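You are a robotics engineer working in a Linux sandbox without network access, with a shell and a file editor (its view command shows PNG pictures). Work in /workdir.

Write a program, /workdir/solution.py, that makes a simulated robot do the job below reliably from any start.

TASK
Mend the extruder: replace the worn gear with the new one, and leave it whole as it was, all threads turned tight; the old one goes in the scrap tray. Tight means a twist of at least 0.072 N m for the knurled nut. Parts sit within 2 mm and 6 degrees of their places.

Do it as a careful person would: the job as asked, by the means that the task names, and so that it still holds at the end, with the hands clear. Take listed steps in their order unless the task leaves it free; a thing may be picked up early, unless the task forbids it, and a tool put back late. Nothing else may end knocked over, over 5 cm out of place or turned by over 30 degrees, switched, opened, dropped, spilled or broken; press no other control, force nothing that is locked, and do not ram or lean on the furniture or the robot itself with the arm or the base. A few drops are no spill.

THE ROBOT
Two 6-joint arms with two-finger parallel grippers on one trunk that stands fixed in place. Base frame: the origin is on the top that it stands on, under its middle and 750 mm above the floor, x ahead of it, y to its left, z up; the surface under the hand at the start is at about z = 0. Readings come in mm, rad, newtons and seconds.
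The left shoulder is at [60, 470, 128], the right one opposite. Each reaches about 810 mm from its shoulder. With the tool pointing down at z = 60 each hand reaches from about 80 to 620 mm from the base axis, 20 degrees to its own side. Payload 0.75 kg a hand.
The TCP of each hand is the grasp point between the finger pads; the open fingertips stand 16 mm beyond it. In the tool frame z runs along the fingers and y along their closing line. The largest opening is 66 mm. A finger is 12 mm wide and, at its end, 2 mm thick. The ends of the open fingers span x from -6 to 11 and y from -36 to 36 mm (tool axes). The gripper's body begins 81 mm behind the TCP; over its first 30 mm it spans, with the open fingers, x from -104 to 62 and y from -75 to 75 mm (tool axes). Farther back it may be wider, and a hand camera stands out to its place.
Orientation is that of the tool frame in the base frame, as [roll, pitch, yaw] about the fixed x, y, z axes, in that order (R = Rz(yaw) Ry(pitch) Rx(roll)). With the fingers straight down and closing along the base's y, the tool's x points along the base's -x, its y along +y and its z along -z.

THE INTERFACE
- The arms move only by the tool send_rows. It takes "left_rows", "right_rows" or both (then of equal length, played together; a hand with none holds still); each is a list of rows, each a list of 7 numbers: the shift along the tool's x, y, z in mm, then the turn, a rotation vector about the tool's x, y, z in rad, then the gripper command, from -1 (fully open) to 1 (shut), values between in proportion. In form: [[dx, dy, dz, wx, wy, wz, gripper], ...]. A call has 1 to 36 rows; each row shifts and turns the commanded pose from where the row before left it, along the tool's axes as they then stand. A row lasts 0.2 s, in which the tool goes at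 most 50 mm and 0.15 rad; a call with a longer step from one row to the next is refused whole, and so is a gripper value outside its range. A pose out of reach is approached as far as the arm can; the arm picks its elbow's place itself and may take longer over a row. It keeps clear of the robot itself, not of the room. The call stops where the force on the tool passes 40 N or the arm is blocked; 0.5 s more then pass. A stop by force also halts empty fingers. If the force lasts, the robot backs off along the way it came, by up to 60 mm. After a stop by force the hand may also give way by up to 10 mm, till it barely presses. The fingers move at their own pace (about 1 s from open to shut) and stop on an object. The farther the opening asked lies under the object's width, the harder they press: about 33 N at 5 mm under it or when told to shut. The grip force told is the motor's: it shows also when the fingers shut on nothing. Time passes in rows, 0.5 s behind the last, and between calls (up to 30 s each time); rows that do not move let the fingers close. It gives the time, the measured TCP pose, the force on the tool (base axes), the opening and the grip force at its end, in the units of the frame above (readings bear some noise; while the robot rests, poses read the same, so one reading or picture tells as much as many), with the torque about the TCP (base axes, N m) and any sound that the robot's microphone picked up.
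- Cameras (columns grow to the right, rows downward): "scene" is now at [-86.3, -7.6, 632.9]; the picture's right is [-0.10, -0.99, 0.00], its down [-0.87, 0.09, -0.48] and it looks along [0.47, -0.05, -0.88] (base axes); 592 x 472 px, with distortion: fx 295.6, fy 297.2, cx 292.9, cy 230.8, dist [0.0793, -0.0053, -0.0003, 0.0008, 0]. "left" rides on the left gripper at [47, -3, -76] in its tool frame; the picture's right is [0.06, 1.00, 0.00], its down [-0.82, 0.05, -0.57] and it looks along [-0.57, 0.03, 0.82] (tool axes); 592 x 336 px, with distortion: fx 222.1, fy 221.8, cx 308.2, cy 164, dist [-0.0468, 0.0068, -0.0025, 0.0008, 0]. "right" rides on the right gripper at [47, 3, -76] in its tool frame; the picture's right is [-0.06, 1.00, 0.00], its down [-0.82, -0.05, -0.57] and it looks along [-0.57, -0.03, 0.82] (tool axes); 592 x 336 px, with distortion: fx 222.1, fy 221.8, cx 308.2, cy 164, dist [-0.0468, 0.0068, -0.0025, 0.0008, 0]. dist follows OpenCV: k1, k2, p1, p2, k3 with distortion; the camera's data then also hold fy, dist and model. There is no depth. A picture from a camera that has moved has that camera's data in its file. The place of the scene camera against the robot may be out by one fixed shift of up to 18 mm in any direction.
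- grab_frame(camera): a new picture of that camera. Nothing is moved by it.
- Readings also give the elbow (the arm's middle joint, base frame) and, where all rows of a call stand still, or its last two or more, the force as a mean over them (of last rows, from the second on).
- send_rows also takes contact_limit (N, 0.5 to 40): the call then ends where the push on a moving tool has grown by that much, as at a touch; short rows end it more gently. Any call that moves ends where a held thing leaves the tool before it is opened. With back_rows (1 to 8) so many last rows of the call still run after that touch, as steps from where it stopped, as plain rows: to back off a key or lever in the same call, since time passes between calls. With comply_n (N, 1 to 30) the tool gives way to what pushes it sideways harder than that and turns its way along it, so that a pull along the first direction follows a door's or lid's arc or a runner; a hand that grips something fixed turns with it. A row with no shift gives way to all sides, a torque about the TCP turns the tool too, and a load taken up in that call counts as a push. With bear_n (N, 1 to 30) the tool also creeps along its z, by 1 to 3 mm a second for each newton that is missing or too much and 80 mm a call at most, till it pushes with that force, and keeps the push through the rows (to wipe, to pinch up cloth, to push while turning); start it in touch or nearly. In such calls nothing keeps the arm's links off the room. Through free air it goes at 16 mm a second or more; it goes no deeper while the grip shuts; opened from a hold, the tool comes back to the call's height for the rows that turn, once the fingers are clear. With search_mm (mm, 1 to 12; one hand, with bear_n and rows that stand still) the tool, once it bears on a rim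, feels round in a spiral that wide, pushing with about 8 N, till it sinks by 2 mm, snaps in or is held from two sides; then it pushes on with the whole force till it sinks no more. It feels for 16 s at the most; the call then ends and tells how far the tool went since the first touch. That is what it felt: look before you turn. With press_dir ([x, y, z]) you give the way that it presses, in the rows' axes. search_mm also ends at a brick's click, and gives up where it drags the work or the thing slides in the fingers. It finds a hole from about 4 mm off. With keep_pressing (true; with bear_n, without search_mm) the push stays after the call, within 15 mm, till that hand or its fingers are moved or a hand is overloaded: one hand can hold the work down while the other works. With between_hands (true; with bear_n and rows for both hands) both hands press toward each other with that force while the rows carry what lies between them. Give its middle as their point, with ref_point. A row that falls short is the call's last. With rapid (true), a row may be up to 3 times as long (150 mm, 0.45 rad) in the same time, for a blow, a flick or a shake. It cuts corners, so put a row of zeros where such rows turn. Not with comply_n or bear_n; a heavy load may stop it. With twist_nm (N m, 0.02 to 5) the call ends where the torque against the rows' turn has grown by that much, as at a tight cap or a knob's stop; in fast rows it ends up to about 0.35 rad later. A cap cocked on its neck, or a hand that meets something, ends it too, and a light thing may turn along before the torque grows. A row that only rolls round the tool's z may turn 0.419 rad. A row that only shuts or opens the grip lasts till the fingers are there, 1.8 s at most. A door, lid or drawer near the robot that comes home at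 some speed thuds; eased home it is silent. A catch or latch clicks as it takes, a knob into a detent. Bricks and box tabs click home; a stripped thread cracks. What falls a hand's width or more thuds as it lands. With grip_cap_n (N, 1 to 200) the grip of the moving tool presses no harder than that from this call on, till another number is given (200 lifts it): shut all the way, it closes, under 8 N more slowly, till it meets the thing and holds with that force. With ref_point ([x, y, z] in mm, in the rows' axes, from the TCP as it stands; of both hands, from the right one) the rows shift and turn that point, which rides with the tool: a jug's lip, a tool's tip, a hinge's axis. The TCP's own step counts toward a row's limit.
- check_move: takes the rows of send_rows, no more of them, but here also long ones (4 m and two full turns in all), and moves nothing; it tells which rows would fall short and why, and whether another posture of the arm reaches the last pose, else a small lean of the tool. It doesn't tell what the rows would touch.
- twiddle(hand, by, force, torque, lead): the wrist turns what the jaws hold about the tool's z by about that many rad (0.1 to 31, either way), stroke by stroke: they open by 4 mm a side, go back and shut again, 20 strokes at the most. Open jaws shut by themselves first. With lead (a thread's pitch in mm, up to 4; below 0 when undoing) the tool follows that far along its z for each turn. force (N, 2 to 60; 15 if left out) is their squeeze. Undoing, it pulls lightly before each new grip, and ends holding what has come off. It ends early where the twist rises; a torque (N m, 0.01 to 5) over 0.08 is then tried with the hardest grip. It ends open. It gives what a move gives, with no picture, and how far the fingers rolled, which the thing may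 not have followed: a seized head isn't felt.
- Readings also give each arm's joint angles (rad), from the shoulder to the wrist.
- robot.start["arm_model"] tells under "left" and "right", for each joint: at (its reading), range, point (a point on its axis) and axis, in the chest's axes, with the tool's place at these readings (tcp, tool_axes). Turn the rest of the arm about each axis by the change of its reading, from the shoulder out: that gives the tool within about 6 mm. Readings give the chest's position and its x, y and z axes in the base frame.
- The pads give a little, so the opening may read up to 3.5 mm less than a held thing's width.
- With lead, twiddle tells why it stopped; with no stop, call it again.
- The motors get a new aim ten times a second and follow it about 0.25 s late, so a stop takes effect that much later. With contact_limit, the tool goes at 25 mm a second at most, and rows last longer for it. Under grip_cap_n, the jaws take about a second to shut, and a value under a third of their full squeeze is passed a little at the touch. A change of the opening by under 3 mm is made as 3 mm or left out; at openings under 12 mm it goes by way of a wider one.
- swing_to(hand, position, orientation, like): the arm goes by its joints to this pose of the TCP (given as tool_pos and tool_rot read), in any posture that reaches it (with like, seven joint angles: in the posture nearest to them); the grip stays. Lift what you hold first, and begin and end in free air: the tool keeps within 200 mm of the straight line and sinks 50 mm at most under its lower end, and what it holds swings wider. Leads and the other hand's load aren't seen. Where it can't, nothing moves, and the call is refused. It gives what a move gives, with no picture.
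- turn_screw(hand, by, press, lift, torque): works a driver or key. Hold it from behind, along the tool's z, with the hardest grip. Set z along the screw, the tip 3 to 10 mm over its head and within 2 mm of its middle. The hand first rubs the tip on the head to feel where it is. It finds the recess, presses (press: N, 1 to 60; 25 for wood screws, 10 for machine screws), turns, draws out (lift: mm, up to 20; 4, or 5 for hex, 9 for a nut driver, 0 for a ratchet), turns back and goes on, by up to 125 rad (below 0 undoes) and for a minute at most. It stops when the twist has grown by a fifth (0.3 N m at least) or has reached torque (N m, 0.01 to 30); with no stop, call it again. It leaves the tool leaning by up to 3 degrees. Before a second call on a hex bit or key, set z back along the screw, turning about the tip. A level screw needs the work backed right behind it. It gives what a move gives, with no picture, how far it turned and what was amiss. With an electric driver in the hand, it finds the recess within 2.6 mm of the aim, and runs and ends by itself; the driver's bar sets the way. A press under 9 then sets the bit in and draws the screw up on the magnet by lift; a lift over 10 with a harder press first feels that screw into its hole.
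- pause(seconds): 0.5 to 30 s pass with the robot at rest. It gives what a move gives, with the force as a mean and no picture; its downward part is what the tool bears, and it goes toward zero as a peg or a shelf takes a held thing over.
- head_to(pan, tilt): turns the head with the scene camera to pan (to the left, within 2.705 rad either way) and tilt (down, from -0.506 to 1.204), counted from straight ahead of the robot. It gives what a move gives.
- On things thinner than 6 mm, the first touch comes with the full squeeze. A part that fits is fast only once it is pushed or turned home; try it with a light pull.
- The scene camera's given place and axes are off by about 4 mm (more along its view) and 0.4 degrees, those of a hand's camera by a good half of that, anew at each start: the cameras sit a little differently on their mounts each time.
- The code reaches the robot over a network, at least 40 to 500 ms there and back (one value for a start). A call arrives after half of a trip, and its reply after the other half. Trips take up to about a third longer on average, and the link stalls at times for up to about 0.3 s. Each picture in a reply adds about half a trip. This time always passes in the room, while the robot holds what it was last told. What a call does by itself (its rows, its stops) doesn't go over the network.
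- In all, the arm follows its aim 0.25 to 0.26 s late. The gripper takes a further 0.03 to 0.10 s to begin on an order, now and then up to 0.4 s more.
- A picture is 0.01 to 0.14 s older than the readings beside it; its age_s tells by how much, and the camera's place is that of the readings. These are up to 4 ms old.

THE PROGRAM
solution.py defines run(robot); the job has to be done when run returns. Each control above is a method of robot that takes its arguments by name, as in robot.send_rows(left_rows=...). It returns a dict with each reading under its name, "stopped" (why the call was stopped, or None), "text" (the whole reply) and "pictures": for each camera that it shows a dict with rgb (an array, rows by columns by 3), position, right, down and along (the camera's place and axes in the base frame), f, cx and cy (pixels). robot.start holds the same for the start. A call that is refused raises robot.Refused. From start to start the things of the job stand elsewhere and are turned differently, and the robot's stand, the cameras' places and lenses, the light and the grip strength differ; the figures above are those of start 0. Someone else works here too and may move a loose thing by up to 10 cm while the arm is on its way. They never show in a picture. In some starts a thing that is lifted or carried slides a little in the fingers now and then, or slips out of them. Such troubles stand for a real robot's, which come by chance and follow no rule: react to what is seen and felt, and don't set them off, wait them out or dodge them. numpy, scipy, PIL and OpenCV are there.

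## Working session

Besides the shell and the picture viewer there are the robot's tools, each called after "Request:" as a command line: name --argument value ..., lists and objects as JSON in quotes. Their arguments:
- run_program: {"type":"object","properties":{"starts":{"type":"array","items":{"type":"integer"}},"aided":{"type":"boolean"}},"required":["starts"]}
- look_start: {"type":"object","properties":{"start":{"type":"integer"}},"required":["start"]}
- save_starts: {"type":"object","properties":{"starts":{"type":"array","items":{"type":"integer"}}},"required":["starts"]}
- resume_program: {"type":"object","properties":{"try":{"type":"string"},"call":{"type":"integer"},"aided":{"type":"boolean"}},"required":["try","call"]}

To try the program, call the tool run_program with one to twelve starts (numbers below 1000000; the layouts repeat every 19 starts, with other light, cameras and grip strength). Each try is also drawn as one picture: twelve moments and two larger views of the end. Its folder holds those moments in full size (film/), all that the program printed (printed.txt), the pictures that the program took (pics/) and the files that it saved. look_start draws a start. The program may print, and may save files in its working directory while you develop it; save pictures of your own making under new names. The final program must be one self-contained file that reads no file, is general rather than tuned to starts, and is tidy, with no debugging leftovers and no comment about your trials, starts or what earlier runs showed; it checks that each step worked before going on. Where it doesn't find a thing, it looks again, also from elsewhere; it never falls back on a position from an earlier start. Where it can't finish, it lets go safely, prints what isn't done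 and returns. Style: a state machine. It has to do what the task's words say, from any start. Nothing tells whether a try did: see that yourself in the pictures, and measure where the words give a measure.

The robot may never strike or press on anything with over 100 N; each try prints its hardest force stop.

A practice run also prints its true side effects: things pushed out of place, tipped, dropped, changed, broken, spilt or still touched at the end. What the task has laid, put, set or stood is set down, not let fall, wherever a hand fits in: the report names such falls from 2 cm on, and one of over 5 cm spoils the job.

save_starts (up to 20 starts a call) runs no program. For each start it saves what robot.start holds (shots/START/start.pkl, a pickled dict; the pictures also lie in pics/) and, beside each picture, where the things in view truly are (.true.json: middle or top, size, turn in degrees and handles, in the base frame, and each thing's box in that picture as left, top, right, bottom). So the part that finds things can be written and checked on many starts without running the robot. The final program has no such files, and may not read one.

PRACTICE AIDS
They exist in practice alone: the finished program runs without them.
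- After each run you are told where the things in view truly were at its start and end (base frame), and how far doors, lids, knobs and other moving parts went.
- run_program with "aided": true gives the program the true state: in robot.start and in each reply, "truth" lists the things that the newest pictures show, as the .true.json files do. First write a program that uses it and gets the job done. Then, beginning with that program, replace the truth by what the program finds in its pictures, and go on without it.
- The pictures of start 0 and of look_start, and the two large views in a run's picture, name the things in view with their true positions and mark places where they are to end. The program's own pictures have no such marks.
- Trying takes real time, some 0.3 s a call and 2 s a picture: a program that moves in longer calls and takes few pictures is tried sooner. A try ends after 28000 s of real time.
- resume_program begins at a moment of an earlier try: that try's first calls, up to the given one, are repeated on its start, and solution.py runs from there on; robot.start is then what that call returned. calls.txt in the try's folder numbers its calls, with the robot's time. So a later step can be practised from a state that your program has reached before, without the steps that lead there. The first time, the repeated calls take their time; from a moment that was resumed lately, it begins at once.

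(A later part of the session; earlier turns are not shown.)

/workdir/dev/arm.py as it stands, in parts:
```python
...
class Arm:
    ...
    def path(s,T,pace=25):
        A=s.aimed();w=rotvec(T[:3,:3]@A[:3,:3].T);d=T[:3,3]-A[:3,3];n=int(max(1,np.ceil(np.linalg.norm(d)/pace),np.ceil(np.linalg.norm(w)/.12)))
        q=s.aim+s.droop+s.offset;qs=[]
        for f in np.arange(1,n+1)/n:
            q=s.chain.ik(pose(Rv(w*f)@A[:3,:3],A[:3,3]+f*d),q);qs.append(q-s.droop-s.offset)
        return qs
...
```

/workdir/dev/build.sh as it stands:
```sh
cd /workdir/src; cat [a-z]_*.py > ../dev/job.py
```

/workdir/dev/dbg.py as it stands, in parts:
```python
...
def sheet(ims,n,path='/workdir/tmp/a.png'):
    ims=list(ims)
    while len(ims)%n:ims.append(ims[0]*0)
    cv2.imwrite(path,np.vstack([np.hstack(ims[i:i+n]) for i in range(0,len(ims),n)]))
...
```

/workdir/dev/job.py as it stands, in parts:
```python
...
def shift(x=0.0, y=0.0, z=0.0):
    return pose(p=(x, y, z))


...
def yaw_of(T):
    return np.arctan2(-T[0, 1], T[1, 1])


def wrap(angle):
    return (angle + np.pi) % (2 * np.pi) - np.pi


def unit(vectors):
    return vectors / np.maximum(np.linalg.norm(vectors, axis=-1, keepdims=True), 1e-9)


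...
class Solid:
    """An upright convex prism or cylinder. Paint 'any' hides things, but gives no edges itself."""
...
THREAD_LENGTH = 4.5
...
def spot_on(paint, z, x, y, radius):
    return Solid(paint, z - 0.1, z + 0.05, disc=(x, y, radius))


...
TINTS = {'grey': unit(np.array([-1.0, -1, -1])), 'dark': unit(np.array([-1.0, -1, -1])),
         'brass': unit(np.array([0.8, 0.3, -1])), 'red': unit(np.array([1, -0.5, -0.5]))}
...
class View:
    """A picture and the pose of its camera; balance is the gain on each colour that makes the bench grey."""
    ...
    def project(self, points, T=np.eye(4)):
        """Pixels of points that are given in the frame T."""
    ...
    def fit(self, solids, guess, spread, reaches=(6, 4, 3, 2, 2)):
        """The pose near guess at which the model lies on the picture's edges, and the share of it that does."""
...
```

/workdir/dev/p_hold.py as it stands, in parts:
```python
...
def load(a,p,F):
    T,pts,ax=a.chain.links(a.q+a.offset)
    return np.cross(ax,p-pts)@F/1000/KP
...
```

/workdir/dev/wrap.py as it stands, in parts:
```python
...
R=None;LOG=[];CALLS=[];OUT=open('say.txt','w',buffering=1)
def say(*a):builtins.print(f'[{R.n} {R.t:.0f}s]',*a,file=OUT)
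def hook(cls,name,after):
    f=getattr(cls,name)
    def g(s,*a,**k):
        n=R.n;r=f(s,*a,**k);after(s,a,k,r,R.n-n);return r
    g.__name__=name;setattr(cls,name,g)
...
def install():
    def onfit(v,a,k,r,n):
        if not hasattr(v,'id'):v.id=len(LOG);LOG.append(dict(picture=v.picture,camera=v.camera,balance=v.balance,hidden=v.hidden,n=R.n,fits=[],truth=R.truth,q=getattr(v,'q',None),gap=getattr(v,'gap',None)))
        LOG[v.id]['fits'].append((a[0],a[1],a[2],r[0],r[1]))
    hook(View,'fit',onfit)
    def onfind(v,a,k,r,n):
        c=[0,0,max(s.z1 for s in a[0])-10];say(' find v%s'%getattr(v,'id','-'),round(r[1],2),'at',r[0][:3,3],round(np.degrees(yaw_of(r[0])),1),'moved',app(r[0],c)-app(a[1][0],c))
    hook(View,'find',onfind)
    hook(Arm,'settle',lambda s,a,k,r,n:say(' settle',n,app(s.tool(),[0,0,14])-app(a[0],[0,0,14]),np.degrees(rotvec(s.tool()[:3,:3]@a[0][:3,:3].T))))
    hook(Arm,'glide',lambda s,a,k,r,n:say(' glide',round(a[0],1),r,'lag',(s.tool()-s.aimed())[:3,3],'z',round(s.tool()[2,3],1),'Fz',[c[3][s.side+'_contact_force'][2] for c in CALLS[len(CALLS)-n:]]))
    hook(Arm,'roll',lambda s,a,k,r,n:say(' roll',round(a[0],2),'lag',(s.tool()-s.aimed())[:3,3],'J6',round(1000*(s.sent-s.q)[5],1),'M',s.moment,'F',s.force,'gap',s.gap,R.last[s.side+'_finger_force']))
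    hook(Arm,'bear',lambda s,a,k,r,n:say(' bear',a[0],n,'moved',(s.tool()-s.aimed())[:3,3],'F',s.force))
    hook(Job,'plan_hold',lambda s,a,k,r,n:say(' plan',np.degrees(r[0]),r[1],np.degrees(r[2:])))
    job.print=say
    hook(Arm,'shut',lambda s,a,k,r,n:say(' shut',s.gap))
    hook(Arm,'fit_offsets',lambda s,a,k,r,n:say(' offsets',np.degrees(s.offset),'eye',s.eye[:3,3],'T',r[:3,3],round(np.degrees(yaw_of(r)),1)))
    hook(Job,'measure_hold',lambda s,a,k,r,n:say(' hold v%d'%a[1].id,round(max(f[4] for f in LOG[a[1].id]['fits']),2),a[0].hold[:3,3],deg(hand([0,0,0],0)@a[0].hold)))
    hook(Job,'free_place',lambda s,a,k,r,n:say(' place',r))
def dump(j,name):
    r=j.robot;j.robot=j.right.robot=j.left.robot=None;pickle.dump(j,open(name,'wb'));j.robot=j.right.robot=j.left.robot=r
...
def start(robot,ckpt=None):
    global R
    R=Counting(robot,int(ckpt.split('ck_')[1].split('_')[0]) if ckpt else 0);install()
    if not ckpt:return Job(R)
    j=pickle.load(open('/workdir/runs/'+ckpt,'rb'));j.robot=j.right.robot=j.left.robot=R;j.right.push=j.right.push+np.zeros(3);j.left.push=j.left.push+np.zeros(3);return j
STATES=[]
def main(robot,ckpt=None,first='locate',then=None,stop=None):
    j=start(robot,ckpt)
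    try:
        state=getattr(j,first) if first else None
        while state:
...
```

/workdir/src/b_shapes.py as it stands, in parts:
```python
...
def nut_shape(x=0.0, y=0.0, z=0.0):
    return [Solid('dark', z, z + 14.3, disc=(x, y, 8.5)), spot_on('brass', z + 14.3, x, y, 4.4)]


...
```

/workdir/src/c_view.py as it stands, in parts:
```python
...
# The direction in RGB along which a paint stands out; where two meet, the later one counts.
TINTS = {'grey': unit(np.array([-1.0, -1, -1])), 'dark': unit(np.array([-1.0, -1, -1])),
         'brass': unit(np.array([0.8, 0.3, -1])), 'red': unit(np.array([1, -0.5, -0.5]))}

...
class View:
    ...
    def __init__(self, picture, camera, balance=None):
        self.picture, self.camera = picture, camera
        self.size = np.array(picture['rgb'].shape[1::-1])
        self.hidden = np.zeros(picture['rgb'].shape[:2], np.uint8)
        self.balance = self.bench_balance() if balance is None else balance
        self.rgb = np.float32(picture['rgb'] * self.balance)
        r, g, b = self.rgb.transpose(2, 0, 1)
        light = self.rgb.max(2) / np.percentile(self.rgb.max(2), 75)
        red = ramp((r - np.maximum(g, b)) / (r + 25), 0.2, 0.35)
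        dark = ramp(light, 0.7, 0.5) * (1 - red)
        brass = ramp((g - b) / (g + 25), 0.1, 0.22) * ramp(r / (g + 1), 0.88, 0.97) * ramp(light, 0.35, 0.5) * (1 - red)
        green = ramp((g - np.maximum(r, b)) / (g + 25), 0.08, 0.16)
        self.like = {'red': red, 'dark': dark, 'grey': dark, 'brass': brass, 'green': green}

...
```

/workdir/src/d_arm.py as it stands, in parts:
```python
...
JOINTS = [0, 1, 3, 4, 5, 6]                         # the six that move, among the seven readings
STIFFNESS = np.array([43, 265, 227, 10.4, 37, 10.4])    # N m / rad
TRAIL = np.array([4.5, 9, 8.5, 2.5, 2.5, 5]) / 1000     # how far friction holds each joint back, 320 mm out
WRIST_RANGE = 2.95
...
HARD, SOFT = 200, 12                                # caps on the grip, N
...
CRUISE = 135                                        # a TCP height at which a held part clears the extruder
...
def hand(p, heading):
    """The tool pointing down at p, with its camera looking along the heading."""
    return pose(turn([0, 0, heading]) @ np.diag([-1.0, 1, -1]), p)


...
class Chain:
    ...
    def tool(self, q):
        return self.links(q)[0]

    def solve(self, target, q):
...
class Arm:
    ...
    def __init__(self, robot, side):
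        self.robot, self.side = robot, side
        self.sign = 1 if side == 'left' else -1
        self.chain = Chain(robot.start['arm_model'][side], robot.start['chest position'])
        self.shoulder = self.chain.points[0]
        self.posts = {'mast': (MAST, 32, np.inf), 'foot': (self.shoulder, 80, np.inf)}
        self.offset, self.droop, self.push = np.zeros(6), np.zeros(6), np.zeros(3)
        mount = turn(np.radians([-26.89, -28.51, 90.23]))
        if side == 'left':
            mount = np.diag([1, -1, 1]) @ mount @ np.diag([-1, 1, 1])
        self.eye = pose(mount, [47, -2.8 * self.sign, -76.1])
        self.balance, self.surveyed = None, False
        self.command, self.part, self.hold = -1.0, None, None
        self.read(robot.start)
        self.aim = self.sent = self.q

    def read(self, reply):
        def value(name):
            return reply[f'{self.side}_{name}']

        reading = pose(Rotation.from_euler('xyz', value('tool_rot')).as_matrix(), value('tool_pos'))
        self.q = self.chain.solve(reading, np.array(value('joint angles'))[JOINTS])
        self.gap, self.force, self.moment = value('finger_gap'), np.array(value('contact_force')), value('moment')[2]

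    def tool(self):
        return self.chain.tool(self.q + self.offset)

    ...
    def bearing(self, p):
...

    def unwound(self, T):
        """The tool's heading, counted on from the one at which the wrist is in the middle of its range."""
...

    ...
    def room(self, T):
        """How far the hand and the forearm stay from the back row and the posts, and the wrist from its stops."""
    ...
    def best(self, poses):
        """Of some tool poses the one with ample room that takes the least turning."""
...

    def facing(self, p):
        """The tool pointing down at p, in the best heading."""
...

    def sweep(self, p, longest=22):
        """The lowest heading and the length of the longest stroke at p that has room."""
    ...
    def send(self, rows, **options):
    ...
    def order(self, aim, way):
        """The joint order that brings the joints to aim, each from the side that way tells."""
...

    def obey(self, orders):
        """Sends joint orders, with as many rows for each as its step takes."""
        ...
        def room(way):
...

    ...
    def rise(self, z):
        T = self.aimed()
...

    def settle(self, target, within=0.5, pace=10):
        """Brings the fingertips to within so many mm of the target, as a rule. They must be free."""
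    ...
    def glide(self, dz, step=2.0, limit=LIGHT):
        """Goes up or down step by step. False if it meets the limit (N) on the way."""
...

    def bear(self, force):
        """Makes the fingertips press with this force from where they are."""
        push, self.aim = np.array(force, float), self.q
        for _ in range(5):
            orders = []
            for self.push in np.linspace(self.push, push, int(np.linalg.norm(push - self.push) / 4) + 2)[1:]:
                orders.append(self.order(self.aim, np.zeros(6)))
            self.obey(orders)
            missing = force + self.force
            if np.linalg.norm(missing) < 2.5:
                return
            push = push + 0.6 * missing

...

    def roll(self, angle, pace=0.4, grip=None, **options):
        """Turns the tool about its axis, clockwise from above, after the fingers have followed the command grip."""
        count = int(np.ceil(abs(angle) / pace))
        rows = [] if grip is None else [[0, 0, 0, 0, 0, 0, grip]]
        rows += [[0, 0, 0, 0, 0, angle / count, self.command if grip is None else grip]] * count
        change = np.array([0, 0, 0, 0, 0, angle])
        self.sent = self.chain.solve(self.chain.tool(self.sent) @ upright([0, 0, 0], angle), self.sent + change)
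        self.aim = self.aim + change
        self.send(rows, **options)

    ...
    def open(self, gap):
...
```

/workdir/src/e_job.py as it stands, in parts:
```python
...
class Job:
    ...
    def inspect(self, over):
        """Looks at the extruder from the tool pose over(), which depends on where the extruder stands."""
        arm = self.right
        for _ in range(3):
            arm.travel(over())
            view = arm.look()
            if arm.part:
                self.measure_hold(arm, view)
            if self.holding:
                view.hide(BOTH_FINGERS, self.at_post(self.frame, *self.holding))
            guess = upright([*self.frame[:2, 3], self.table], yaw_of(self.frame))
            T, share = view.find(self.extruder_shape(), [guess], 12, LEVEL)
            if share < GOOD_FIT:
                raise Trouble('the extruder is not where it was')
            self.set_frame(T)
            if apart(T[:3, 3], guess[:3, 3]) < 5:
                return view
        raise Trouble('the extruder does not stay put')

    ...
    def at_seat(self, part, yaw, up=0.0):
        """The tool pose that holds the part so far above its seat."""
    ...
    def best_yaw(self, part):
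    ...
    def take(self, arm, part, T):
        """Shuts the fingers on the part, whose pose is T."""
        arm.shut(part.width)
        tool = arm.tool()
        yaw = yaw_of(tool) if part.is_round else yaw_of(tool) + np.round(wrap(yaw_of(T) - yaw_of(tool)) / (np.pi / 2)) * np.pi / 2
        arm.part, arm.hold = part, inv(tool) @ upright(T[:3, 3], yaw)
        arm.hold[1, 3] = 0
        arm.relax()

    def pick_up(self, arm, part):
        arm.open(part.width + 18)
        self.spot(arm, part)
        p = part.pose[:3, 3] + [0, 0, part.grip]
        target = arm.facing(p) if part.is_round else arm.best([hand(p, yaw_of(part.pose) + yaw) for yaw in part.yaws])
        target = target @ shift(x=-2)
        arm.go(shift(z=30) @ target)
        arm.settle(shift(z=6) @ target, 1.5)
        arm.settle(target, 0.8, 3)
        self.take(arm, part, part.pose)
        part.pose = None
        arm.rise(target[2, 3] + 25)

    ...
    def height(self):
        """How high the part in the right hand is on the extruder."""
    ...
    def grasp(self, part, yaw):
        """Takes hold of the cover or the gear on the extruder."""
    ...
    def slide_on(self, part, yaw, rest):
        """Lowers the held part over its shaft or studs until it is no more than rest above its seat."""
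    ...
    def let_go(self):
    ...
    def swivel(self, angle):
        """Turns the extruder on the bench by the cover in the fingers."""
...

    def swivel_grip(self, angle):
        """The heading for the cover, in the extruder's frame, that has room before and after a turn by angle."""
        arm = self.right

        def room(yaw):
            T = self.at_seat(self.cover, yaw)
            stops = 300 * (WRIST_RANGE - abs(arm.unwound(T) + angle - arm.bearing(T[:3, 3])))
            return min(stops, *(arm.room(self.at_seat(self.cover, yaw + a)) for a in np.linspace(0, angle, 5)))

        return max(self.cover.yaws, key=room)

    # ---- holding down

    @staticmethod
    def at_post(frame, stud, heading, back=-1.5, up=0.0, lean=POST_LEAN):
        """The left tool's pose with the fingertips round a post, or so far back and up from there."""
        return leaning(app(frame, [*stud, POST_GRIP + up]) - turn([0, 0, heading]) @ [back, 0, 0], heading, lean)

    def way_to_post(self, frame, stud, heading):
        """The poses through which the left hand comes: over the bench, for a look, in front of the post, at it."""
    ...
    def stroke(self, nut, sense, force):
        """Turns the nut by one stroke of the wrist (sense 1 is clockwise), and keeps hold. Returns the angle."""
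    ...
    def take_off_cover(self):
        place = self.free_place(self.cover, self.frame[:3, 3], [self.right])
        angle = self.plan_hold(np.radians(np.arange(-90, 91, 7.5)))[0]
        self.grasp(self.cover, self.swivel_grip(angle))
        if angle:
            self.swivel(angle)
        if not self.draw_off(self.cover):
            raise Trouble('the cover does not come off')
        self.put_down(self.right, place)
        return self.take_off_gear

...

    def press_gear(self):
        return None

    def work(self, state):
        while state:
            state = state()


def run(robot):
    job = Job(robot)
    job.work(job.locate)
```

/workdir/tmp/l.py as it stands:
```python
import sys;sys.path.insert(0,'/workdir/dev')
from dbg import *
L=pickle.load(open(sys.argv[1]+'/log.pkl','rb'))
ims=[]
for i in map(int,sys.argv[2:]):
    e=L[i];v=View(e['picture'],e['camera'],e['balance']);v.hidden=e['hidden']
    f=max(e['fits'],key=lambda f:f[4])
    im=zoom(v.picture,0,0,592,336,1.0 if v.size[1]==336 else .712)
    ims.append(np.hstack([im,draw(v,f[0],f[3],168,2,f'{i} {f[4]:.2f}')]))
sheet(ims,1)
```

```bash
cd /workdir; python3 - <<'EOF'
import re
p='src/d_arm.py';s=open(p).read()
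s=s.replace("np.array([43, 265, 227, 10.4, 37, 10.4])    # N m / rad","np.array([47, 265, 227, 45, 80, 10.4])      # N m / rad")
s=s.replace("""        self.command, self.part, self.hold = -1.0, None, None
""","""        self.command, self.part, self.hold, self.sounds = -1.0, None, None, ''
""")
s=s.replace("""value('moment')[2]
""","""value('moment')[2]
        self.sounds += str(reply.get('heard') or '')
""")
a=s.index("    def bear(self, force):");b=s.index("    def roll(")
s=s[:a]+'''    def load(self, push):
        """Changes gently to the orders that make the fingertips press with this force."""
        orders = []
        for self.push in np.linspace(self.push, push, int(np.linalg.norm(push - self.push) / 4) + 2)[1:]:
            orders.append(self.order(self.aim, np.zeros(6)))
        self.obey(orders)

    def bear(self, force):
        """Makes the fingertips press with this force from where they are."""
        self.aim = self.q
        self.load(force)
        for _ in range(4):
            if np.linalg.norm(force + self.force) > 2.5:
                self.load(self.push + 0.5 * (force + self.force))

    def relax(self):
        """Takes the strain off the hand where it is."""
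        self.aim = self.q
        self.load(np.zeros(3))

    def tug(self, length, rise):
        """A short sharp pull along the fingers, which ends so far up."""
        self.sent, self.aim = (self.chain.solve(self.chain.tool(q) @ shift(z=-rise), q) for q in (self.sent, self.aim))
        self.send([[0, 0, -length, 0, 0, 0, 1], [0, 0, length - rise, 0, 0, 0, 1]], rapid=True)

'''+s[b:]
open(p,'w').write(s)
p='src/e_job.py';s=open(p).read()
s=s.replace("""        arm.hold[1, 3] = 0
        arm.relax()
""","""        arm.hold[1, 3] = 0
""")
a=s.index("    def press_gear(self):");b=s.index("    def work(")
s=s[:a]+'''    def press_gear(self):
        arm, gear = self.right, self.new
        yaw = self.best_yaw(gear)

        def astride(up):
            return self.at_seat(gear, yaw, up + 34 - gear.grip) @ shift(x=-3.6)

        arm.open(10)
        self.inspect(lambda: astride(25))
        arm.settle(astride(13), 0.6)
        arm.glide(-8, 4)
        arm.glide(-10)
        arm.aim = arm.q
        for force in range(10, 42, 3):
            if 'click' in arm.sounds or arm.force[2] > 35:
                break
            arm.load(np.array([0, 0, -force]))
        arm.relax()
        arm.rise(CRUISE - 10)
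        gear.lift = 0.0
        return self.fit_cover

    def fit_cover(self):
        arm, cover = self.right, self.cover
        angle = wrap(self.first_yaw - yaw_of(self.frame))
        self.pick_up(arm, cover, lambda yaw: self.swivel_room(yaw, angle))
        self.slide_on(cover, 0.0, 0.0)
        if abs(angle) > 0.1:
            self.swivel(angle)
        self.let_go()
        return self.fit_nut

    def fit_nut(self):
        return None

'''+s[b:]
a=s.index("    def swivel_grip(self, angle):");b=s.index("    # ---- holding down")
s=s[:a]+'''    def swivel_room(self, yaw, angle):
        """The room that the hand has on the cover, at this heading in the extruder's frame, in a turn by angle."""
        arm, T = self.right, self.at_seat(self.cover, yaw)
        stops = 300 * (WRIST_RANGE - abs(arm.unwound(T) + angle - arm.bearing(T[:3, 3])))
        return min(stops, *(arm.room(self.at_seat(self.cover, yaw + a)) for a in np.linspace(0, angle, 5)))

'''+s[b:]
s=s.replace("self.grasp(self.cover, self.swivel_grip(angle))","self.grasp(self.cover, max(self.cover.yaws, key=lambda yaw: self.swivel_room(yaw, angle)))")
s=s.replace('''    def pick_up(self, arm, part):
''','''    def pick_up(self, arm, part, room_later=None):
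        """Lifts a loose part. One that is not round is taken at the heading that has room now and later."""
''')
s=s.replace('''        target = arm.facing(p) if part.is_round else arm.best([hand(p, yaw_of(part.pose) + yaw) for yaw in part.yaws])
''','''        if part.is_round:
            target = arm.facing(p)
        else:
            grips = {yaw: hand(p, yaw_of(part.pose) + yaw) for yaw in part.yaws}
            target = grips[max(grips, key=lambda yaw: min(arm.room(grips[yaw]), room_later(yaw)))]
''')
s=s.replace('''        yaw = yaw_of(tool) if part.is_round else yaw_of(tool) + np.round(wrap(yaw_of(T) - yaw_of(tool)) / (np.pi / 2)) * np.pi / 2
''','''        quarters = 0 if part.is_round else np.round(wrap(yaw_of(T) - yaw_of(tool)) / (np.pi / 2))
        yaw = yaw_of(tool) + quarters * np.pi / 2
''')
open(p,'w').write(s)
p='dev/wrap.py';s=open(p).read()
s=s.replace("j.left.push=j.left.push+np.zeros(3);return j","""j.left.push=j.left.push+np.zeros(3)
    fresh=Job(R)
    for a,b in [(j,fresh),(j.right,fresh.right),(j.left,fresh.left),*zip(j.parts,fresh.parts)]:
        for k,v in vars(b).items():
            if not hasattr(a,k):setattr(a,k,v)
    return j""")
s=s.replace("    hook(Job,'plan_hold'","    hook(Arm,'load',lambda s,a,k,r,n:say('  load',a[0],'at',s.tool()[:3,3],'F',s.force))\n    hook(Job,'plan_hold'")
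open(p,'w').write(s)
EOF
sh dev/build.sh
cat > solution.py <<'EOF'
import sys;sys.path.insert(0,'/workdir/dev')
import wrap as W
from wrap import *
def nuts():return [(t['centre'],t['yaw'],t['tilt']) for t in W.R.truth if t['name'] in('knurled nut','extruder') and t['centre'][2]>40]
def probe(j):
    a=j.right;nut=j.nuts[0]
    j.pick_up(a,nut)
    low,span=a.sweep(j.at_seat(nut,0)[:3,3])
    j.slide_on(nut,low+span-yaw_of(j.frame)+yaw_of(hand([0,0,0],0)@a.hold),THREAD_LENGTH)
    say('on',j.height(),nuts());dump(j,f'ck_{W.R.n}_nuton.pkl')
    a.roll(span,grip_cap_n=SOFT);say('first',j.height(),nuts())
    for k in range(9):
        j.stroke(nut,1,SOFT);say('stroke',k,nut.lift,nuts());dump(j,f'ck_{W.R.n}_s{k}.pkl')
def run(robot): W.main(robot,ckpt='024_start19/ck_386_press_gear.pkl',first='press_gear',then=probe)
EOF
```

```text
(no output)
```

Request:
resume_program --try "024_start19" --call 386 --aided true

```text
start 19: the program ran to its end; ended at 655 s after 76 calls; force stops 0; side effects: none; picture: runs/032_start19/film.png
truly, at the start (base frame, mm): extruder middle [163.0, -225.0, 46.0], turned -91.0 degrees; extruder cover middle [163.0, -225.0, 77.0], turned -91.0 degrees; new gear middle [226.0, 12.0, 13.0], turned -88.0 degrees; knurled nut middle [147.0, -209.0, 89.0], turned -91.0 degrees; knurled nut middle [178.0, -240.0, 89.0], turned -91.0 degrees; scrap top [205.0, 134.0, 4.0], turned -99.0 degrees; cell charger test button middle [330.0, 390.0, 25.0], slid to -0.0 (shut 0.0, open 3.0); cell charger middle [400.0, 390.0, 17.0], turned -90.0 degrees; leaflet middle [376.0, -265.0, 169.0], turned -90.0 degrees; rough bracket middle [220.0, 470.0, 21.0], turned -90.0 degrees; bench power supply volts dial middle [399.0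, 222.0, 75.0], turned to 0.0 degrees (shut 0.0, open 180.0); pasted board middle [225.0, 350.0, 6.0], turned -86.0 degrees; bench power supply power switch middle [403.0, 240.0, 28.0], turned to -7.0 degrees (shut -7.0, open 7.0); soldering iron middle [325.0, -490.0, 39.0], turned -90.0 degrees; soldering iron cord middle [306.0, -428.0, 6.0]; battery cell middle [220.0, 275.0, 9.0], turned 0.0 degrees
truly, at the end (base frame, mm): extruder middle [165.0, -228.0, 46.0], turned -98.0 degrees; extruder cover middle [165.0, -228.0, 78.0], turned -96.0 degrees; knurled nut middle [123.0, -103.0, 7.0], turned -166.0 degrees; knurled nut middle [41.0, -189.0, 7.0], turned -97.0 degrees; worn gear middle [205.0, 134.0, 13.0], turned 45.0 degrees; scrap top [205.0, 134.0, 4.0], turned -99.0 degrees; pasted board middle [225.0, 350.0, 6.0], turned -86.0 degrees; battery cell middle [220.0, 275.0, 9.0], turned 0.0 degrees; battery cell middle [210.0, 240.0, 9.0], turned 0.0 degrees; cell charger test button middle [330.0, 390.0, 25.0], slid to -0.0 (shut 0.0, open 3.0); rough bracket middle [220.0, 470.0, 21.0], turned -90.0 degrees; spares tray middle [228.0, -43.0, 5.0], turned -88.0 degrees; test fan middle [319.0, 190.0, 42.0], turned to 0.0 degrees (shut 0.0, open 360.0); bench power supply volts dial middle [399.0, 222.0, 75.0], turned to 0.0 degrees (shut 0.0, open 180.0); scrap tray middle [205.0, 134.0, 10.0], turned -99.0 degrees; cell charger middle [400.0, 390.0, 17.0], turned -90.0 degrees
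truly, parts that move: cell charger test button slides from 0 (shut) to 3 (open) mm: -0 at the start, -0 to -0 on the way, -0 at the end; bench power supply volts dial turns from 0 (shut) to 180 (open) degrees: 0 at the start, 0 to 0 on the way, 0 at the end; bench power supply power switch turns from -7 (shut) to 7 (open) degrees: -7 at the start, -7 to -7 on the way, -7 at the end; test fan turns from 0 (shut) to 360 (open) degrees: 0 at the start, 0 to 0 on the way, 0 at the end; insert press knob slides from 0 (shut) to 75 (open) mm: -0 at the start, -0 to -0 on the way, -0 at the end; heat insert press power switch turns from -7 (shut) to 7 (open) degrees: -7 at the start, -7 to -7 on the way, -7 at the end
```

```bash
cd /workdir; cat runs/032_start19/say.txt | cut -c1-230 | tail -150
```

```text
[386 566s] STATE press_gear []
[390 569s]  find v0 0.79 at [ 166.28 -232.35   -0.15] -126.2 moved [0.13 0.13 0.69]
[395 574s]  settle 5 [0.45 0.16 0.34] [ 0.07 -0.08  0.04]
[397 577s]  glide -8 True lag [ 0.04 -0.38  0.14] z 93.0 Fz [1.1, 1.2]
[400 580s]  glide -10 False lag [-0.24  0.02  1.66] z 88.5 Fz [1.8, 3.5, 12.6]
[401 582s]   load [  0   0 -10] at [ 165.02 -228.82   88.61] F [ 0.3 -0.4  7.3]
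[402 582s]   load [  0   0 -13] at [ 165.12 -228.8    88.51] F [0.9 0.9 9.1]
[403 583s]   load [  0   0 -16] at [ 165.12 -228.91   88.41] F [-0.4  0.3 12.6]
[404 584s] HEARD snap
[404 584s]   load [  0   0 -19] at [ 164.92 -229.32   87.72] F [ 1.3  0.9 15.7]
[405 585s]   load [  0   0 -22] at [ 165.01 -229.32   87.72] F [ 0.8  0.1 16.1]
[406 586s]   load [  0   0 -25] at [ 164.91 -229.32   87.62] F [-0.6  0.1 19.2]
[407 587s]   load [  0   0 -28] at [ 165.02 -229.42   87.62] F [ 2.2  1.5 26.5]
[408 588s]   load [  0   0 -31] at [ 165.03 -229.39   87.63] F [ 1.3  0.6 29.4]
[409 589s]   load [  0   0 -34] at [ 165.13 -229.39   87.63] F [ 1.  -0.5 33.8]
[410 590s]   load [  0   0 -37] at [ 165.13 -229.39   87.63] F [ 0.9 -0.8 34.1]
[411 591s]   load [  0   0 -40] at [ 165.13 -229.39   87.63] F [ 2.2  0.2 38.8]
[412 594s]   load [0. 0. 0.] at [ 164.92 -229.19   87.73] F [-0.5 -1.6  4.3]
[413 595s] STATE fit_cover [('extruder', [163.0, -229.0, 46.0], -127.0, 0), ('extruder cover', [40.0, -261.0, 5.0], -75.0, 0), ('new gear', [163.0, -229.0, 63.0], -156.0, 0), ('knurled nut', [123.0, -103.0, 7.0], -166.0, 0), ('knu
[417 600s]  find v1 0.96 at [  44.26 -266.16    0.42] -74.3 moved [0.18 0.33 1.26]
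[420 606s]  settle 2 [ 1.05 -0.43 -1.61] [-0.23 -0.29 -0.15]
[422 608s]  settle 2 [ 0.   -0.74 -1.04] [-0.21  0.05 -0.35]
[423 610s]  shut 41.2
[427 616s]  hold v2 0.82 [ 1.68  0.31 16.45] [-1.34 -1.44 90.02]
[427 616s]  find v2 0.9 at [ 166.54 -232.87   -0.31] -126.1 moved [ 0.13 -0.57  0.52]
[430 620s]  settle 3 [-0.67  0.31 -0.52] [0.07 0.15 0.12]
[433 622s]  hold v3 0.75 [ 1.59  0.34 16.58] [-1.42 -1.64 90.  ]
[433 622s]  find v3 0.92 at [ 166.36 -232.96   -0.13] -126.4 moved [-0.27 -0.05  0.71]
[436 625s]  settle 3 [-0.03 -0.29 -0.25] [ 0.03  0.13 -0.03]
[443 632s]  glide -7 True lag [ 0.16  0.17 -0.17] z 102.2 Fz [0.9, 1.5, 1.4, 1.5, 1.3, 1.5, 1.8]
[452 641s]  glide -18.6 False lag [0.59 0.72 2.87] z 88.5 Fz [0.4, 2.3, 1.8, 2.3, 1.3, 1.1, 1.3, 5.2, 11.8]
[453 644s]  roll -0.63 lag [ 2.15 -0.17  0.61] J6 -28.0 M -0.4 F [-0.9  0.6  5.4] gap 41.6 33.2
[454 645s]   load [0. 0. 0.] at [ 166.86 -231.33   86.21] F [-1.9  0.5 -2.1]
[455 646s]   load [0. 0. 0.] at [ 166.96 -231.34   86.21] F [-1.   0.5 -3. ]
[458 650s] STATE fit_nut [('extruder', [165.0, -228.0, 46.0], -98.0, 0), ('extruder cover', [165.0, -228.0, 78.0], -96.0, 0), ('new gear', [165.0, -228.0, 63.0], -127.0, 0), ('knurled nut', [123.0, -103.0, 7.0], -166.0, 0), ('knur
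[462 655s]  find v4 0.64 at [  43.56 -193.8    -1.56] 135.5 moved [-1.08  0.25 -0.72]
[462 655s] Traceback (most recent call last):
  File "/workdir/dev/wrap.py", line 70, in main
    if then:then(j)
            ~~~~^^^
  File "solution.py", line 7, in probe
    j.pick_up(a,nut)
    ~~~~~~~~~^^^^^^^
  File "/workdir/dev/job.py", line 950, in pick_up
    self.spot(arm, part)
    ~~~~~~~~~^^^^^^^^^^^
  File "/workdir/dev/job.py", line 910, in spot
    raise Trouble(f'the {part.name} is not where it was')
job.Trouble: the knurled nut is not where it was
```

```bash
cd /workdir
python3 tmp/l.py runs/032_start19 1 3 4
```

```text
(no output)
```

View /workdir/tmp/a.png

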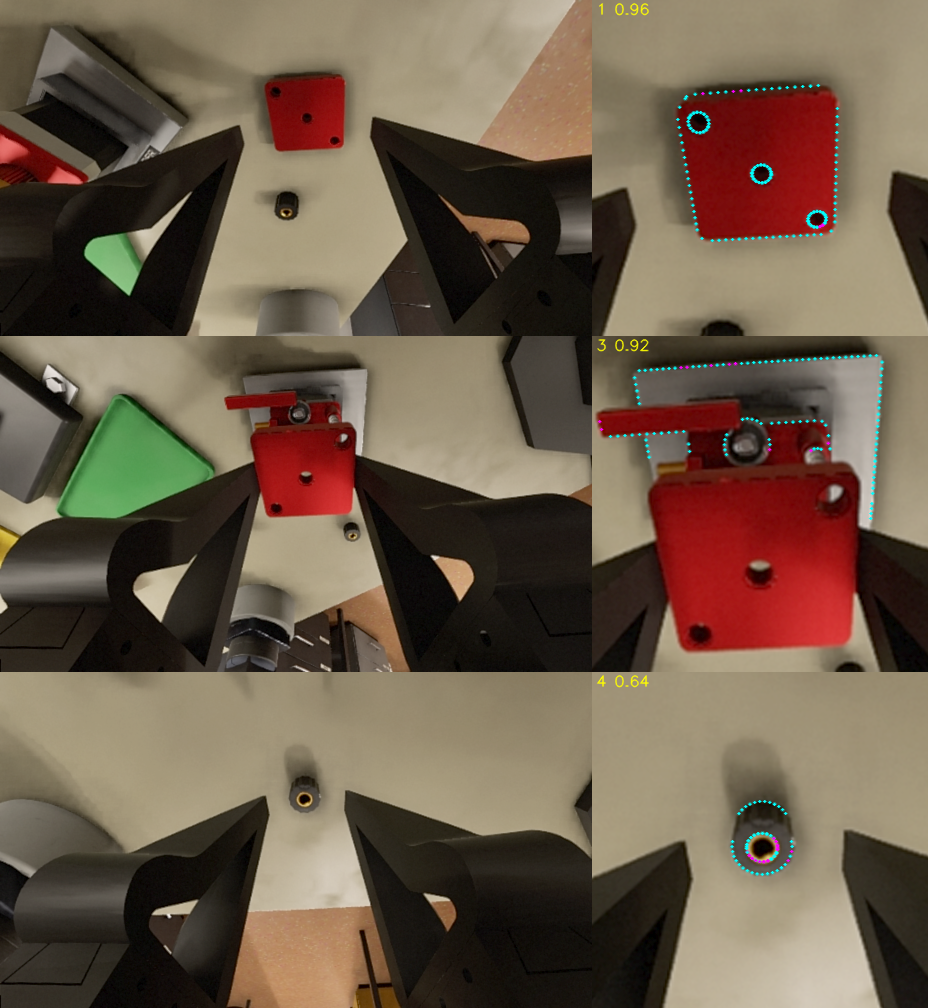

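```bash
cd /workdir; cat dev/dbg.py; cat > tmp/nv.py <<'EOF'
import sys,glob;sys.path.insert(0,'/workdir/dev')
from dbg import *
ims=[];V=[]
for run in ['032_start19','024_start19','024_start21','024_start26']:
    L=pickle.load(open(f'runs/{run}/log.pkl','rb'))
    for i,e in enumerate(L):
        f=max(e['fits'],key=lambda f:f[4])
        for f in e['fits']:
            if len(f[0])==2 and f[0][0].paint=='dark':
                v=View(e['picture'],e['camera'],e['balance']);V.append((v,f));break
print(len(V))
for v,f in V:
    c=v.project(np.array([0,0,9.]),f[3]);r=40
    im=Image.fromarray(v.picture['rgb']).crop((int(c[0]-r),int(c[1]-r),int(c[0]+r),int(c[1]+r))).resize((320,320),Image.BICUBIC)
    ims.append(np.uint8(255*(np.array(im)/255)**.7))
sheet(ims,4)
pickle.dump(V,open('tmp/nutviews.pkl','wb'))
EOF
sed -i '1a from PIL import Image' tmp/nv.py; python3 tmp/nv.py
```

```text
import sys,pickle,json,glob;sys.path.insert(0,'/workdir/dev')
from job import *
np.set_printoptions(precision=2,suppress=True,linewidth=200)
def zoom(pic,x,y,w,h,k,gam=0.7):
    im=cv2.cvtColor(pic['rgb'],cv2.COLOR_RGB2BGR)
    im=cv2.warpAffine(im,np.array([[k,0,-x*k],[0,k,-y*k]],float),(int(w*k),int(h*k)),flags=cv2.INTER_CUBIC)
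    return (255*(im/255.)**gam).astype(np.uint8)
def sheet(ims,n,path='/workdir/tmp/a.png'):
    ims=list(ims)
    while len(ims)%n:ims.append(ims[0]*0)
    cv2.imwrite(path,np.vstack([np.hstack(ims[i:i+n]) for i in range(0,len(ims),n)]))
def tag(im,t):
    cv2.putText(im,str(t),(4,14),0,.5,(0,255,255),1,cv2.LINE_AA);return im
def draw(v,solids,T,size=150,k=3,label=''):
    c=v.project([0,0,max(s.z1 for s in solids)*.7],T);o=np.int32(c-size/2);im=zoom(v.picture,*o,size,size,k)
    P,uv,nv,ti,w=v.borders(solids,T)
    if len(P):
        q,s=v.edges_near(uv,nv,ti,2)
        for u,z,ww in zip(uv,q,s):
            cv2.circle(im,tuple(np.int32((u-o)*k*16)),16,(255,255,0) if ww>0 and np.linalg.norm(u-z)<.8 else (255,0,255),-1,cv2.LINE_AA,4)
    return tag(im,label)
def campose(pic): return pose(Rotation.from_matrix(np.array([pic['right'],pic['down'],pic['along']]).T).as_matrix(),pic['position'])
def truth(s):
    T={}
    for f in sorted(glob.glob(f'/workdir/shots/{s}/pics/*.true.json')):
        J=json.load(open(f));J=J if isinstance(J,list) else J.get('things',J)
        for t in J:T.setdefault(t['name'],t)
    return T
7
```

View /workdir/tmp/a.png

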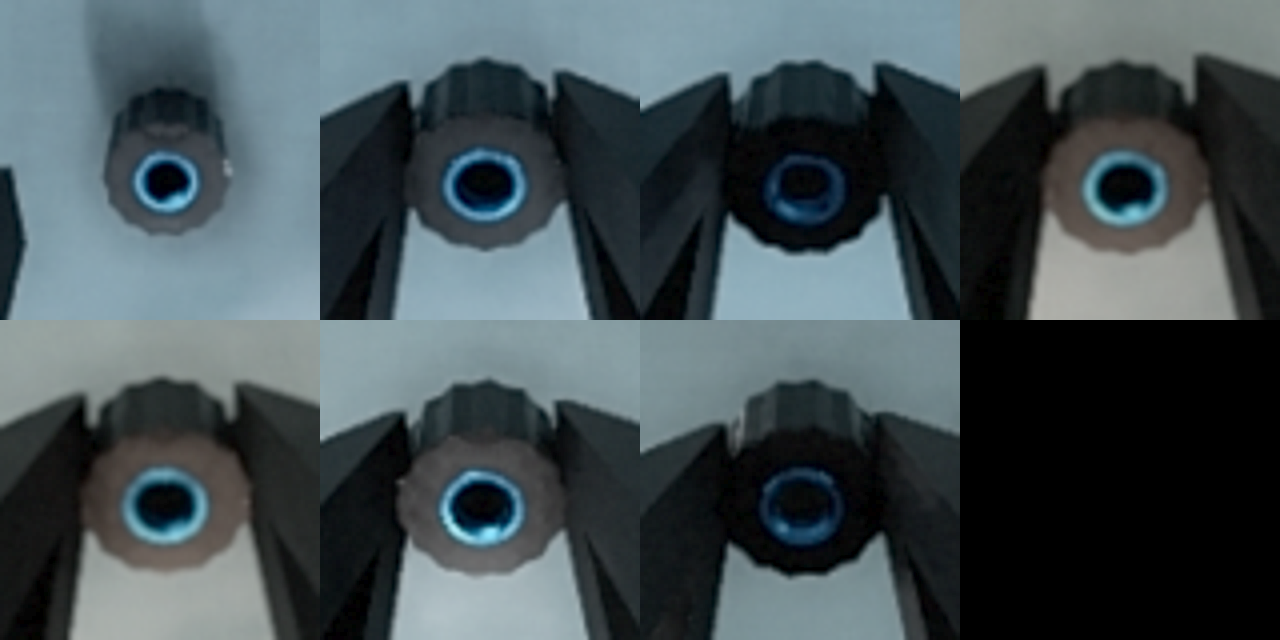

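```bash
cd /workdir; cat > tmp/nv2.py <<'EOF'
import sys,glob;sys.path.insert(0,'/workdir/dev')
from dbg import *
import itertools
V=pickle.load(open('tmp/nutviews.pkl','rb'))
out=[]
for R,H,r,h,dz in itertools.product((8.3,8.6),(13.5,14.3),(3.8,4.0,4.2,4.4),(None,2.6,2.9),(0,)):
    S=[Solid('dark',0,H,disc=(0,0,R)),spot_on('brass',H+dz,0,0,r)]+([spot_on('hole',H+dz+.05,0,0,h)] if h else [])
    sh=[v.fit(S,f[3],f[2])[1] for v,f in V]
    out.append((np.mean(sh),R,H,r,h,np.round(sh,2)))
for o in sorted(out,key=lambda o:-o[0])[:14]:print(o)
print([o for o in out if o[1:5]==(8.6,14.3,4.4,None)])
EOF
OMP_NUM_THREADS=1 python3 tmp/nv2.py
```

```text
(np.float64(0.8686067019400353), 8.3, 14.3, 4.4, None, array([0.63, 0.84, 0.95, 0.94, 0.93, 0.9 , 0.89]))
(np.float64(0.8661977889620166), 8.3, 13.5, 4.4, None, array([0.54, 0.91, 0.95, 0.94, 0.93, 0.9 , 0.89]))
(np.float64(0.8511211124016002), 8.6, 14.3, 4.4, None, array([0.66, 0.7 , 0.93, 0.94, 0.91, 0.9 , 0.91]))
(np.float64(0.8484186131543855), 8.6, 13.5, 4.4, None, array([0.69, 0.71, 0.93, 0.91, 0.9 , 0.9 , 0.9 ]))
(np.float64(0.8347839135654264), 8.6, 13.5, 4.4, 2.9, array([0.66, 0.8 , 0.82, 0.91, 0.89, 0.89, 0.87]))
(np.float64(0.8328346592874439), 8.3, 14.3, 4.4, 2.9, array([0.58, 0.91, 0.83, 0.92, 0.9 , 0.88, 0.81]))
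(np.float64(0.8302682549517993), 8.3, 14.3, 4.2, None, array([0.55, 0.72, 0.94, 0.94, 0.91, 0.86, 0.9 ]))
(np.float64(0.8275472901024817), 8.6, 14.3, 4.4, 2.9, array([0.64, 0.77, 0.82, 0.92, 0.9 , 0.89, 0.85]))
(np.float64(0.8264670747137142), 8.3, 14.3, 4.4, 2.6, array([0.72, 0.87, 0.85, 0.92, 0.92, 0.73, 0.78]))
(np.float64(0.8213877668443673), 8.3, 13.5, 4.2, None, array([0.53, 0.72, 0.91, 0.91, 0.92, 0.86, 0.89]))
(np.float64(0.8199299726184589), 8.3, 14.3, 4.2, 2.9, array([0.72, 0.73, 0.81, 0.92, 0.9 , 0.86, 0.8 ]))
(np.float64(0.8189711668219387), 8.3, 14.3, 4.2, 2.6, array([0.69, 0.82, 0.88, 0.9 , 0.91, 0.73, 0.82]))
(np.float64(0.8158956803060208), 8.3, 13.5, 4.4, 2.9, array([0.47, 0.9 , 0.83, 0.92, 0.9 , 0.88, 0.81]))
(np.float64(0.8094467387278608), 8.6, 13.5, 4.4, 2.6, array([0.76, 0.79, 0.84, 0.88, 0.9 , 0.74, 0.77]))
[(np.float64(0.8511211124016002), 8.6, 14.3, 4.4, None, array([0.66, 0.7 , 0.93, 0.94, 0.91, 0.9 , 0.91]))]
```

```bash
cd /workdir; cat > tmp/nv2.py <<'EOF'
import sys,glob;sys.path.insert(0,'/workdir/dev')
from dbg import *
import itertools,job
V=pickle.load(open('tmp/nutviews.pkl','rb'))
out=[]
for t,r,h in itertools.product(((.8,.3,-1),(1,.5,-.5),(1,.7,0),(1,1,1)),(4.0,4.2,4.4,4.6),(None,2.6,2.9)):
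    job.TINTS['brass']=unit(np.array(t,float))
    S=[Solid('dark',0,14.3,disc=(0,0,8.5)),spot_on('brass',14.3,0,0,r)]+([spot_on('hole',14.35,0,0,h)] if h else [])
    sh=[v.fit(S,f[3],f[2])[1] for v,f in V]
    out.append((round(np.mean(sh),3),t,r,h,np.round(sh,2)))
for o in sorted(out,key=lambda o:-o[0])[:14]:print(o)
EOF
OMP_NUM_THREADS=1 python3 tmp/nv2.py
```

```text
(np.float64(0.93), (1, 0.5, -0.5), 4.4, None, array([0.99, 0.91, 0.91, 0.94, 0.92, 0.91, 0.91]))
(np.float64(0.918), (1, 0.7, 0), 4.4, None, array([0.99, 0.91, 0.84, 0.94, 0.93, 0.91, 0.9 ]))
(np.float64(0.911), (1, 1, 1), 4.4, None, array([0.98, 0.91, 0.8 , 0.94, 0.93, 0.91, 0.9 ]))
(np.float64(0.905), (0.8, 0.3, -1), 4.6, None, array([0.9 , 0.88, 0.87, 0.94, 0.94, 0.91, 0.9 ]))
(np.float64(0.902), (1, 0.5, -0.5), 4.2, None, array([0.96, 0.84, 0.92, 0.9 , 0.88, 0.91, 0.9 ]))
(np.float64(0.902), (1, 0.7, 0), 4.2, None, array([0.96, 0.88, 0.89, 0.9 , 0.88, 0.91, 0.9 ]))
(np.float64(0.899), (1, 1, 1), 4.2, None, array([0.97, 0.89, 0.88, 0.9 , 0.88, 0.91, 0.86]))
(np.float64(0.885), (1, 0.5, -0.5), 4.6, None, array([0.95, 0.91, 0.8 , 0.94, 0.94, 0.88, 0.78]))
(np.float64(0.873), (0.8, 0.3, -1), 4.6, 2.9, array([0.91, 0.9 , 0.78, 0.92, 0.91, 0.9 , 0.8 ]))
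(np.float64(0.865), (1, 0.7, 0), 4.6, None, array([0.94, 0.9 , 0.75, 0.94, 0.94, 0.84, 0.74]))
(np.float64(0.857), (1, 1, 1), 4.6, None, array([0.94, 0.86, 0.75, 0.94, 0.94, 0.83, 0.74]))
(np.float64(0.856), (1, 0.5, -0.5), 4.4, 2.9, array([0.96, 0.86, 0.9 , 0.92, 0.93, 0.66, 0.76]))
(np.float64(0.851), (1, 0.5, -0.5), 4.2, 2.9, array([0.92, 0.84, 0.92, 0.88, 0.88, 0.73, 0.79]))
(np.float64(0.845), (0.8, 0.3, -1), 4.4, None, array([0.59, 0.72, 0.93, 0.94, 0.92, 0.91, 0.91]))
```

```bash
cd /workdir; python3 - <<'EOF'
p='src/b_shapes.py';s=open(p).read()
s=s.replace("spot_on('brass', z + 14.3, x, y, 4.4)","spot_on('ring', z + 14.3, x, y, 4.4)")
open(p,'w').write(s)
p='src/c_view.py';s=open(p).read()
s=s.replace("""TINTS = {'grey': unit(np.array([-1.0, -1, -1])), 'dark': unit(np.array([-1.0, -1, -1])),
         'brass': unit(np.array([0.8, 0.3, -1])), 'red': unit(np.array([1, -0.5, -0.5]))}""","""TINTS = {paint: unit(np.array(tint, float)) for paint, tint in (
    ('grey', (-1, -1, -1)), ('dark', (-1, -1, -1)), ('ring', (2, 1, -1)), ('brass', (8, 3, -10)), ('red', (2, -1, -1)))}""")
s=s.replace("'brass': brass, 'green'","'brass': brass, 'ring': brass, 'green'")
open(p,'w').write(s)
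p='src/e_job.py';s=open(p).read()
s=s.replace("'click' in arm.sounds","'snap' in arm.sounds")
s=s.replace("""        arm = self.right
        before = yaw_of(arm.tool())
""","""        arm = self.right
        arm.relax()
        before = yaw_of(arm.tool())
""")
open(p,'w').write(s)
EOF
sh dev/build.sh
```

```text
(no output)
```

Request:
resume_program --try "024_start19" --call 386 --aided true

```text
start 19: the program ran to its end; ended at 770 s after 142 calls; force stops 0; side effects: none; picture: runs/033_start19/film.png
truly, at the start (base frame, mm): extruder middle [163.0, -225.0, 46.0], turned -91.0 degrees; extruder cover middle [163.0, -225.0, 77.0], turned -91.0 degrees; new gear middle [226.0, 12.0, 13.0], turned -88.0 degrees; knurled nut middle [147.0, -209.0, 89.0], turned -91.0 degrees; knurled nut middle [178.0, -240.0, 89.0], turned -91.0 degrees; scrap top [205.0, 134.0, 4.0], turned -99.0 degrees; cell charger test button middle [330.0, 390.0, 25.0], slid to -0.0 (shut 0.0, open 3.0); cell charger middle [400.0, 390.0, 17.0], turned -90.0 degrees; leaflet middle [376.0, -265.0, 169.0], turned -90.0 degrees; rough bracket middle [220.0, 470.0, 21.0], turned -90.0 degrees; bench power supply volts dial middle [399.0, 222.0, 75.0], turned to 0.0 degrees (shut 0.0, open 180.0); pasted board middle [225.0, 350.0, 6.0], turned -86.0 degrees; bench power supply power switch middle [403.0, 240.0, 28.0], turned to -7.0 degrees (shut -7.0, open 7.0); soldering iron middle [325.0, -490.0, 39.0], turned -90.0 degrees; soldering iron cord middle [306.0, -428.0, 6.0]; battery cell middle [220.0, 275.0, 9.0], turned 0.0 degrees
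truly, at the end (base frame, mm): extruder middle [180.0, -240.0, 46.0], turned -122.0 degrees; extruder cover middle [180.0, -240.0, 77.0], turned -122.0 degrees; knurled nut middle [123.0, -103.0, 7.0], turned -166.0 degrees; knurled nut middle [185.0, -261.0, 89.0], turned 165.0 degrees; worn gear middle [205.0, 134.0, 13.0], turned 45.0 degrees; scrap top [205.0, 134.0, 4.0], turned -99.0 degrees; leaflet middle [376.0, -265.0, 169.0], turned -90.0 degrees; pasted board middle [225.0, 350.0, 6.0], turned -86.0 degrees; battery cell middle [220.0, 275.0, 9.0], turned 0.0 degrees; battery cell middle [210.0, 240.0, 9.0], turned 0.0 degrees; cell charger test button middle [330.0, 390.0, 25.0], slid to -0.0 (shut 0.0, open 3.0); spares tray middle [228.0, -43.0, 5.0], turned -88.0 degrees; rough bracket middle [220.0, 470.0, 21.0], turned -90.0 degrees; soldering iron cord middle [306.0, -428.0, 6.0]; reflow hot plate start button middle [252.0, 525.0, 28.0], slid to -0.0 (shut 0.0, open 3.0); test fan middle [319.0, 190.0, 42.0], turned to 0.0 degrees (shut 0.0, open 360.0)
truly, parts that move: cell charger test button slides from 0 (shut) to 3 (open) mm: -0 at the start, -0 to -0 on the way, -0 at the end; bench power supply volts dial turns from 0 (shut) to 180 (open) degrees: 0 at the start, 0 to 0 on the way, 0 at the end; bench power supply power switch turns from -7 (shut) to 7 (open) degrees: -7 at the start, -7 to -7 on the way, -7 at the end; reflow hot plate start button slides from 0 (shut) to 3 (open) mm: -0 at the start, -0 to -0 on the way, -0 at the end; test fan turns from 0 (shut) to 360 (open) degrees: 0 at the start, 0 to 0 on the way, 0 at the end
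```

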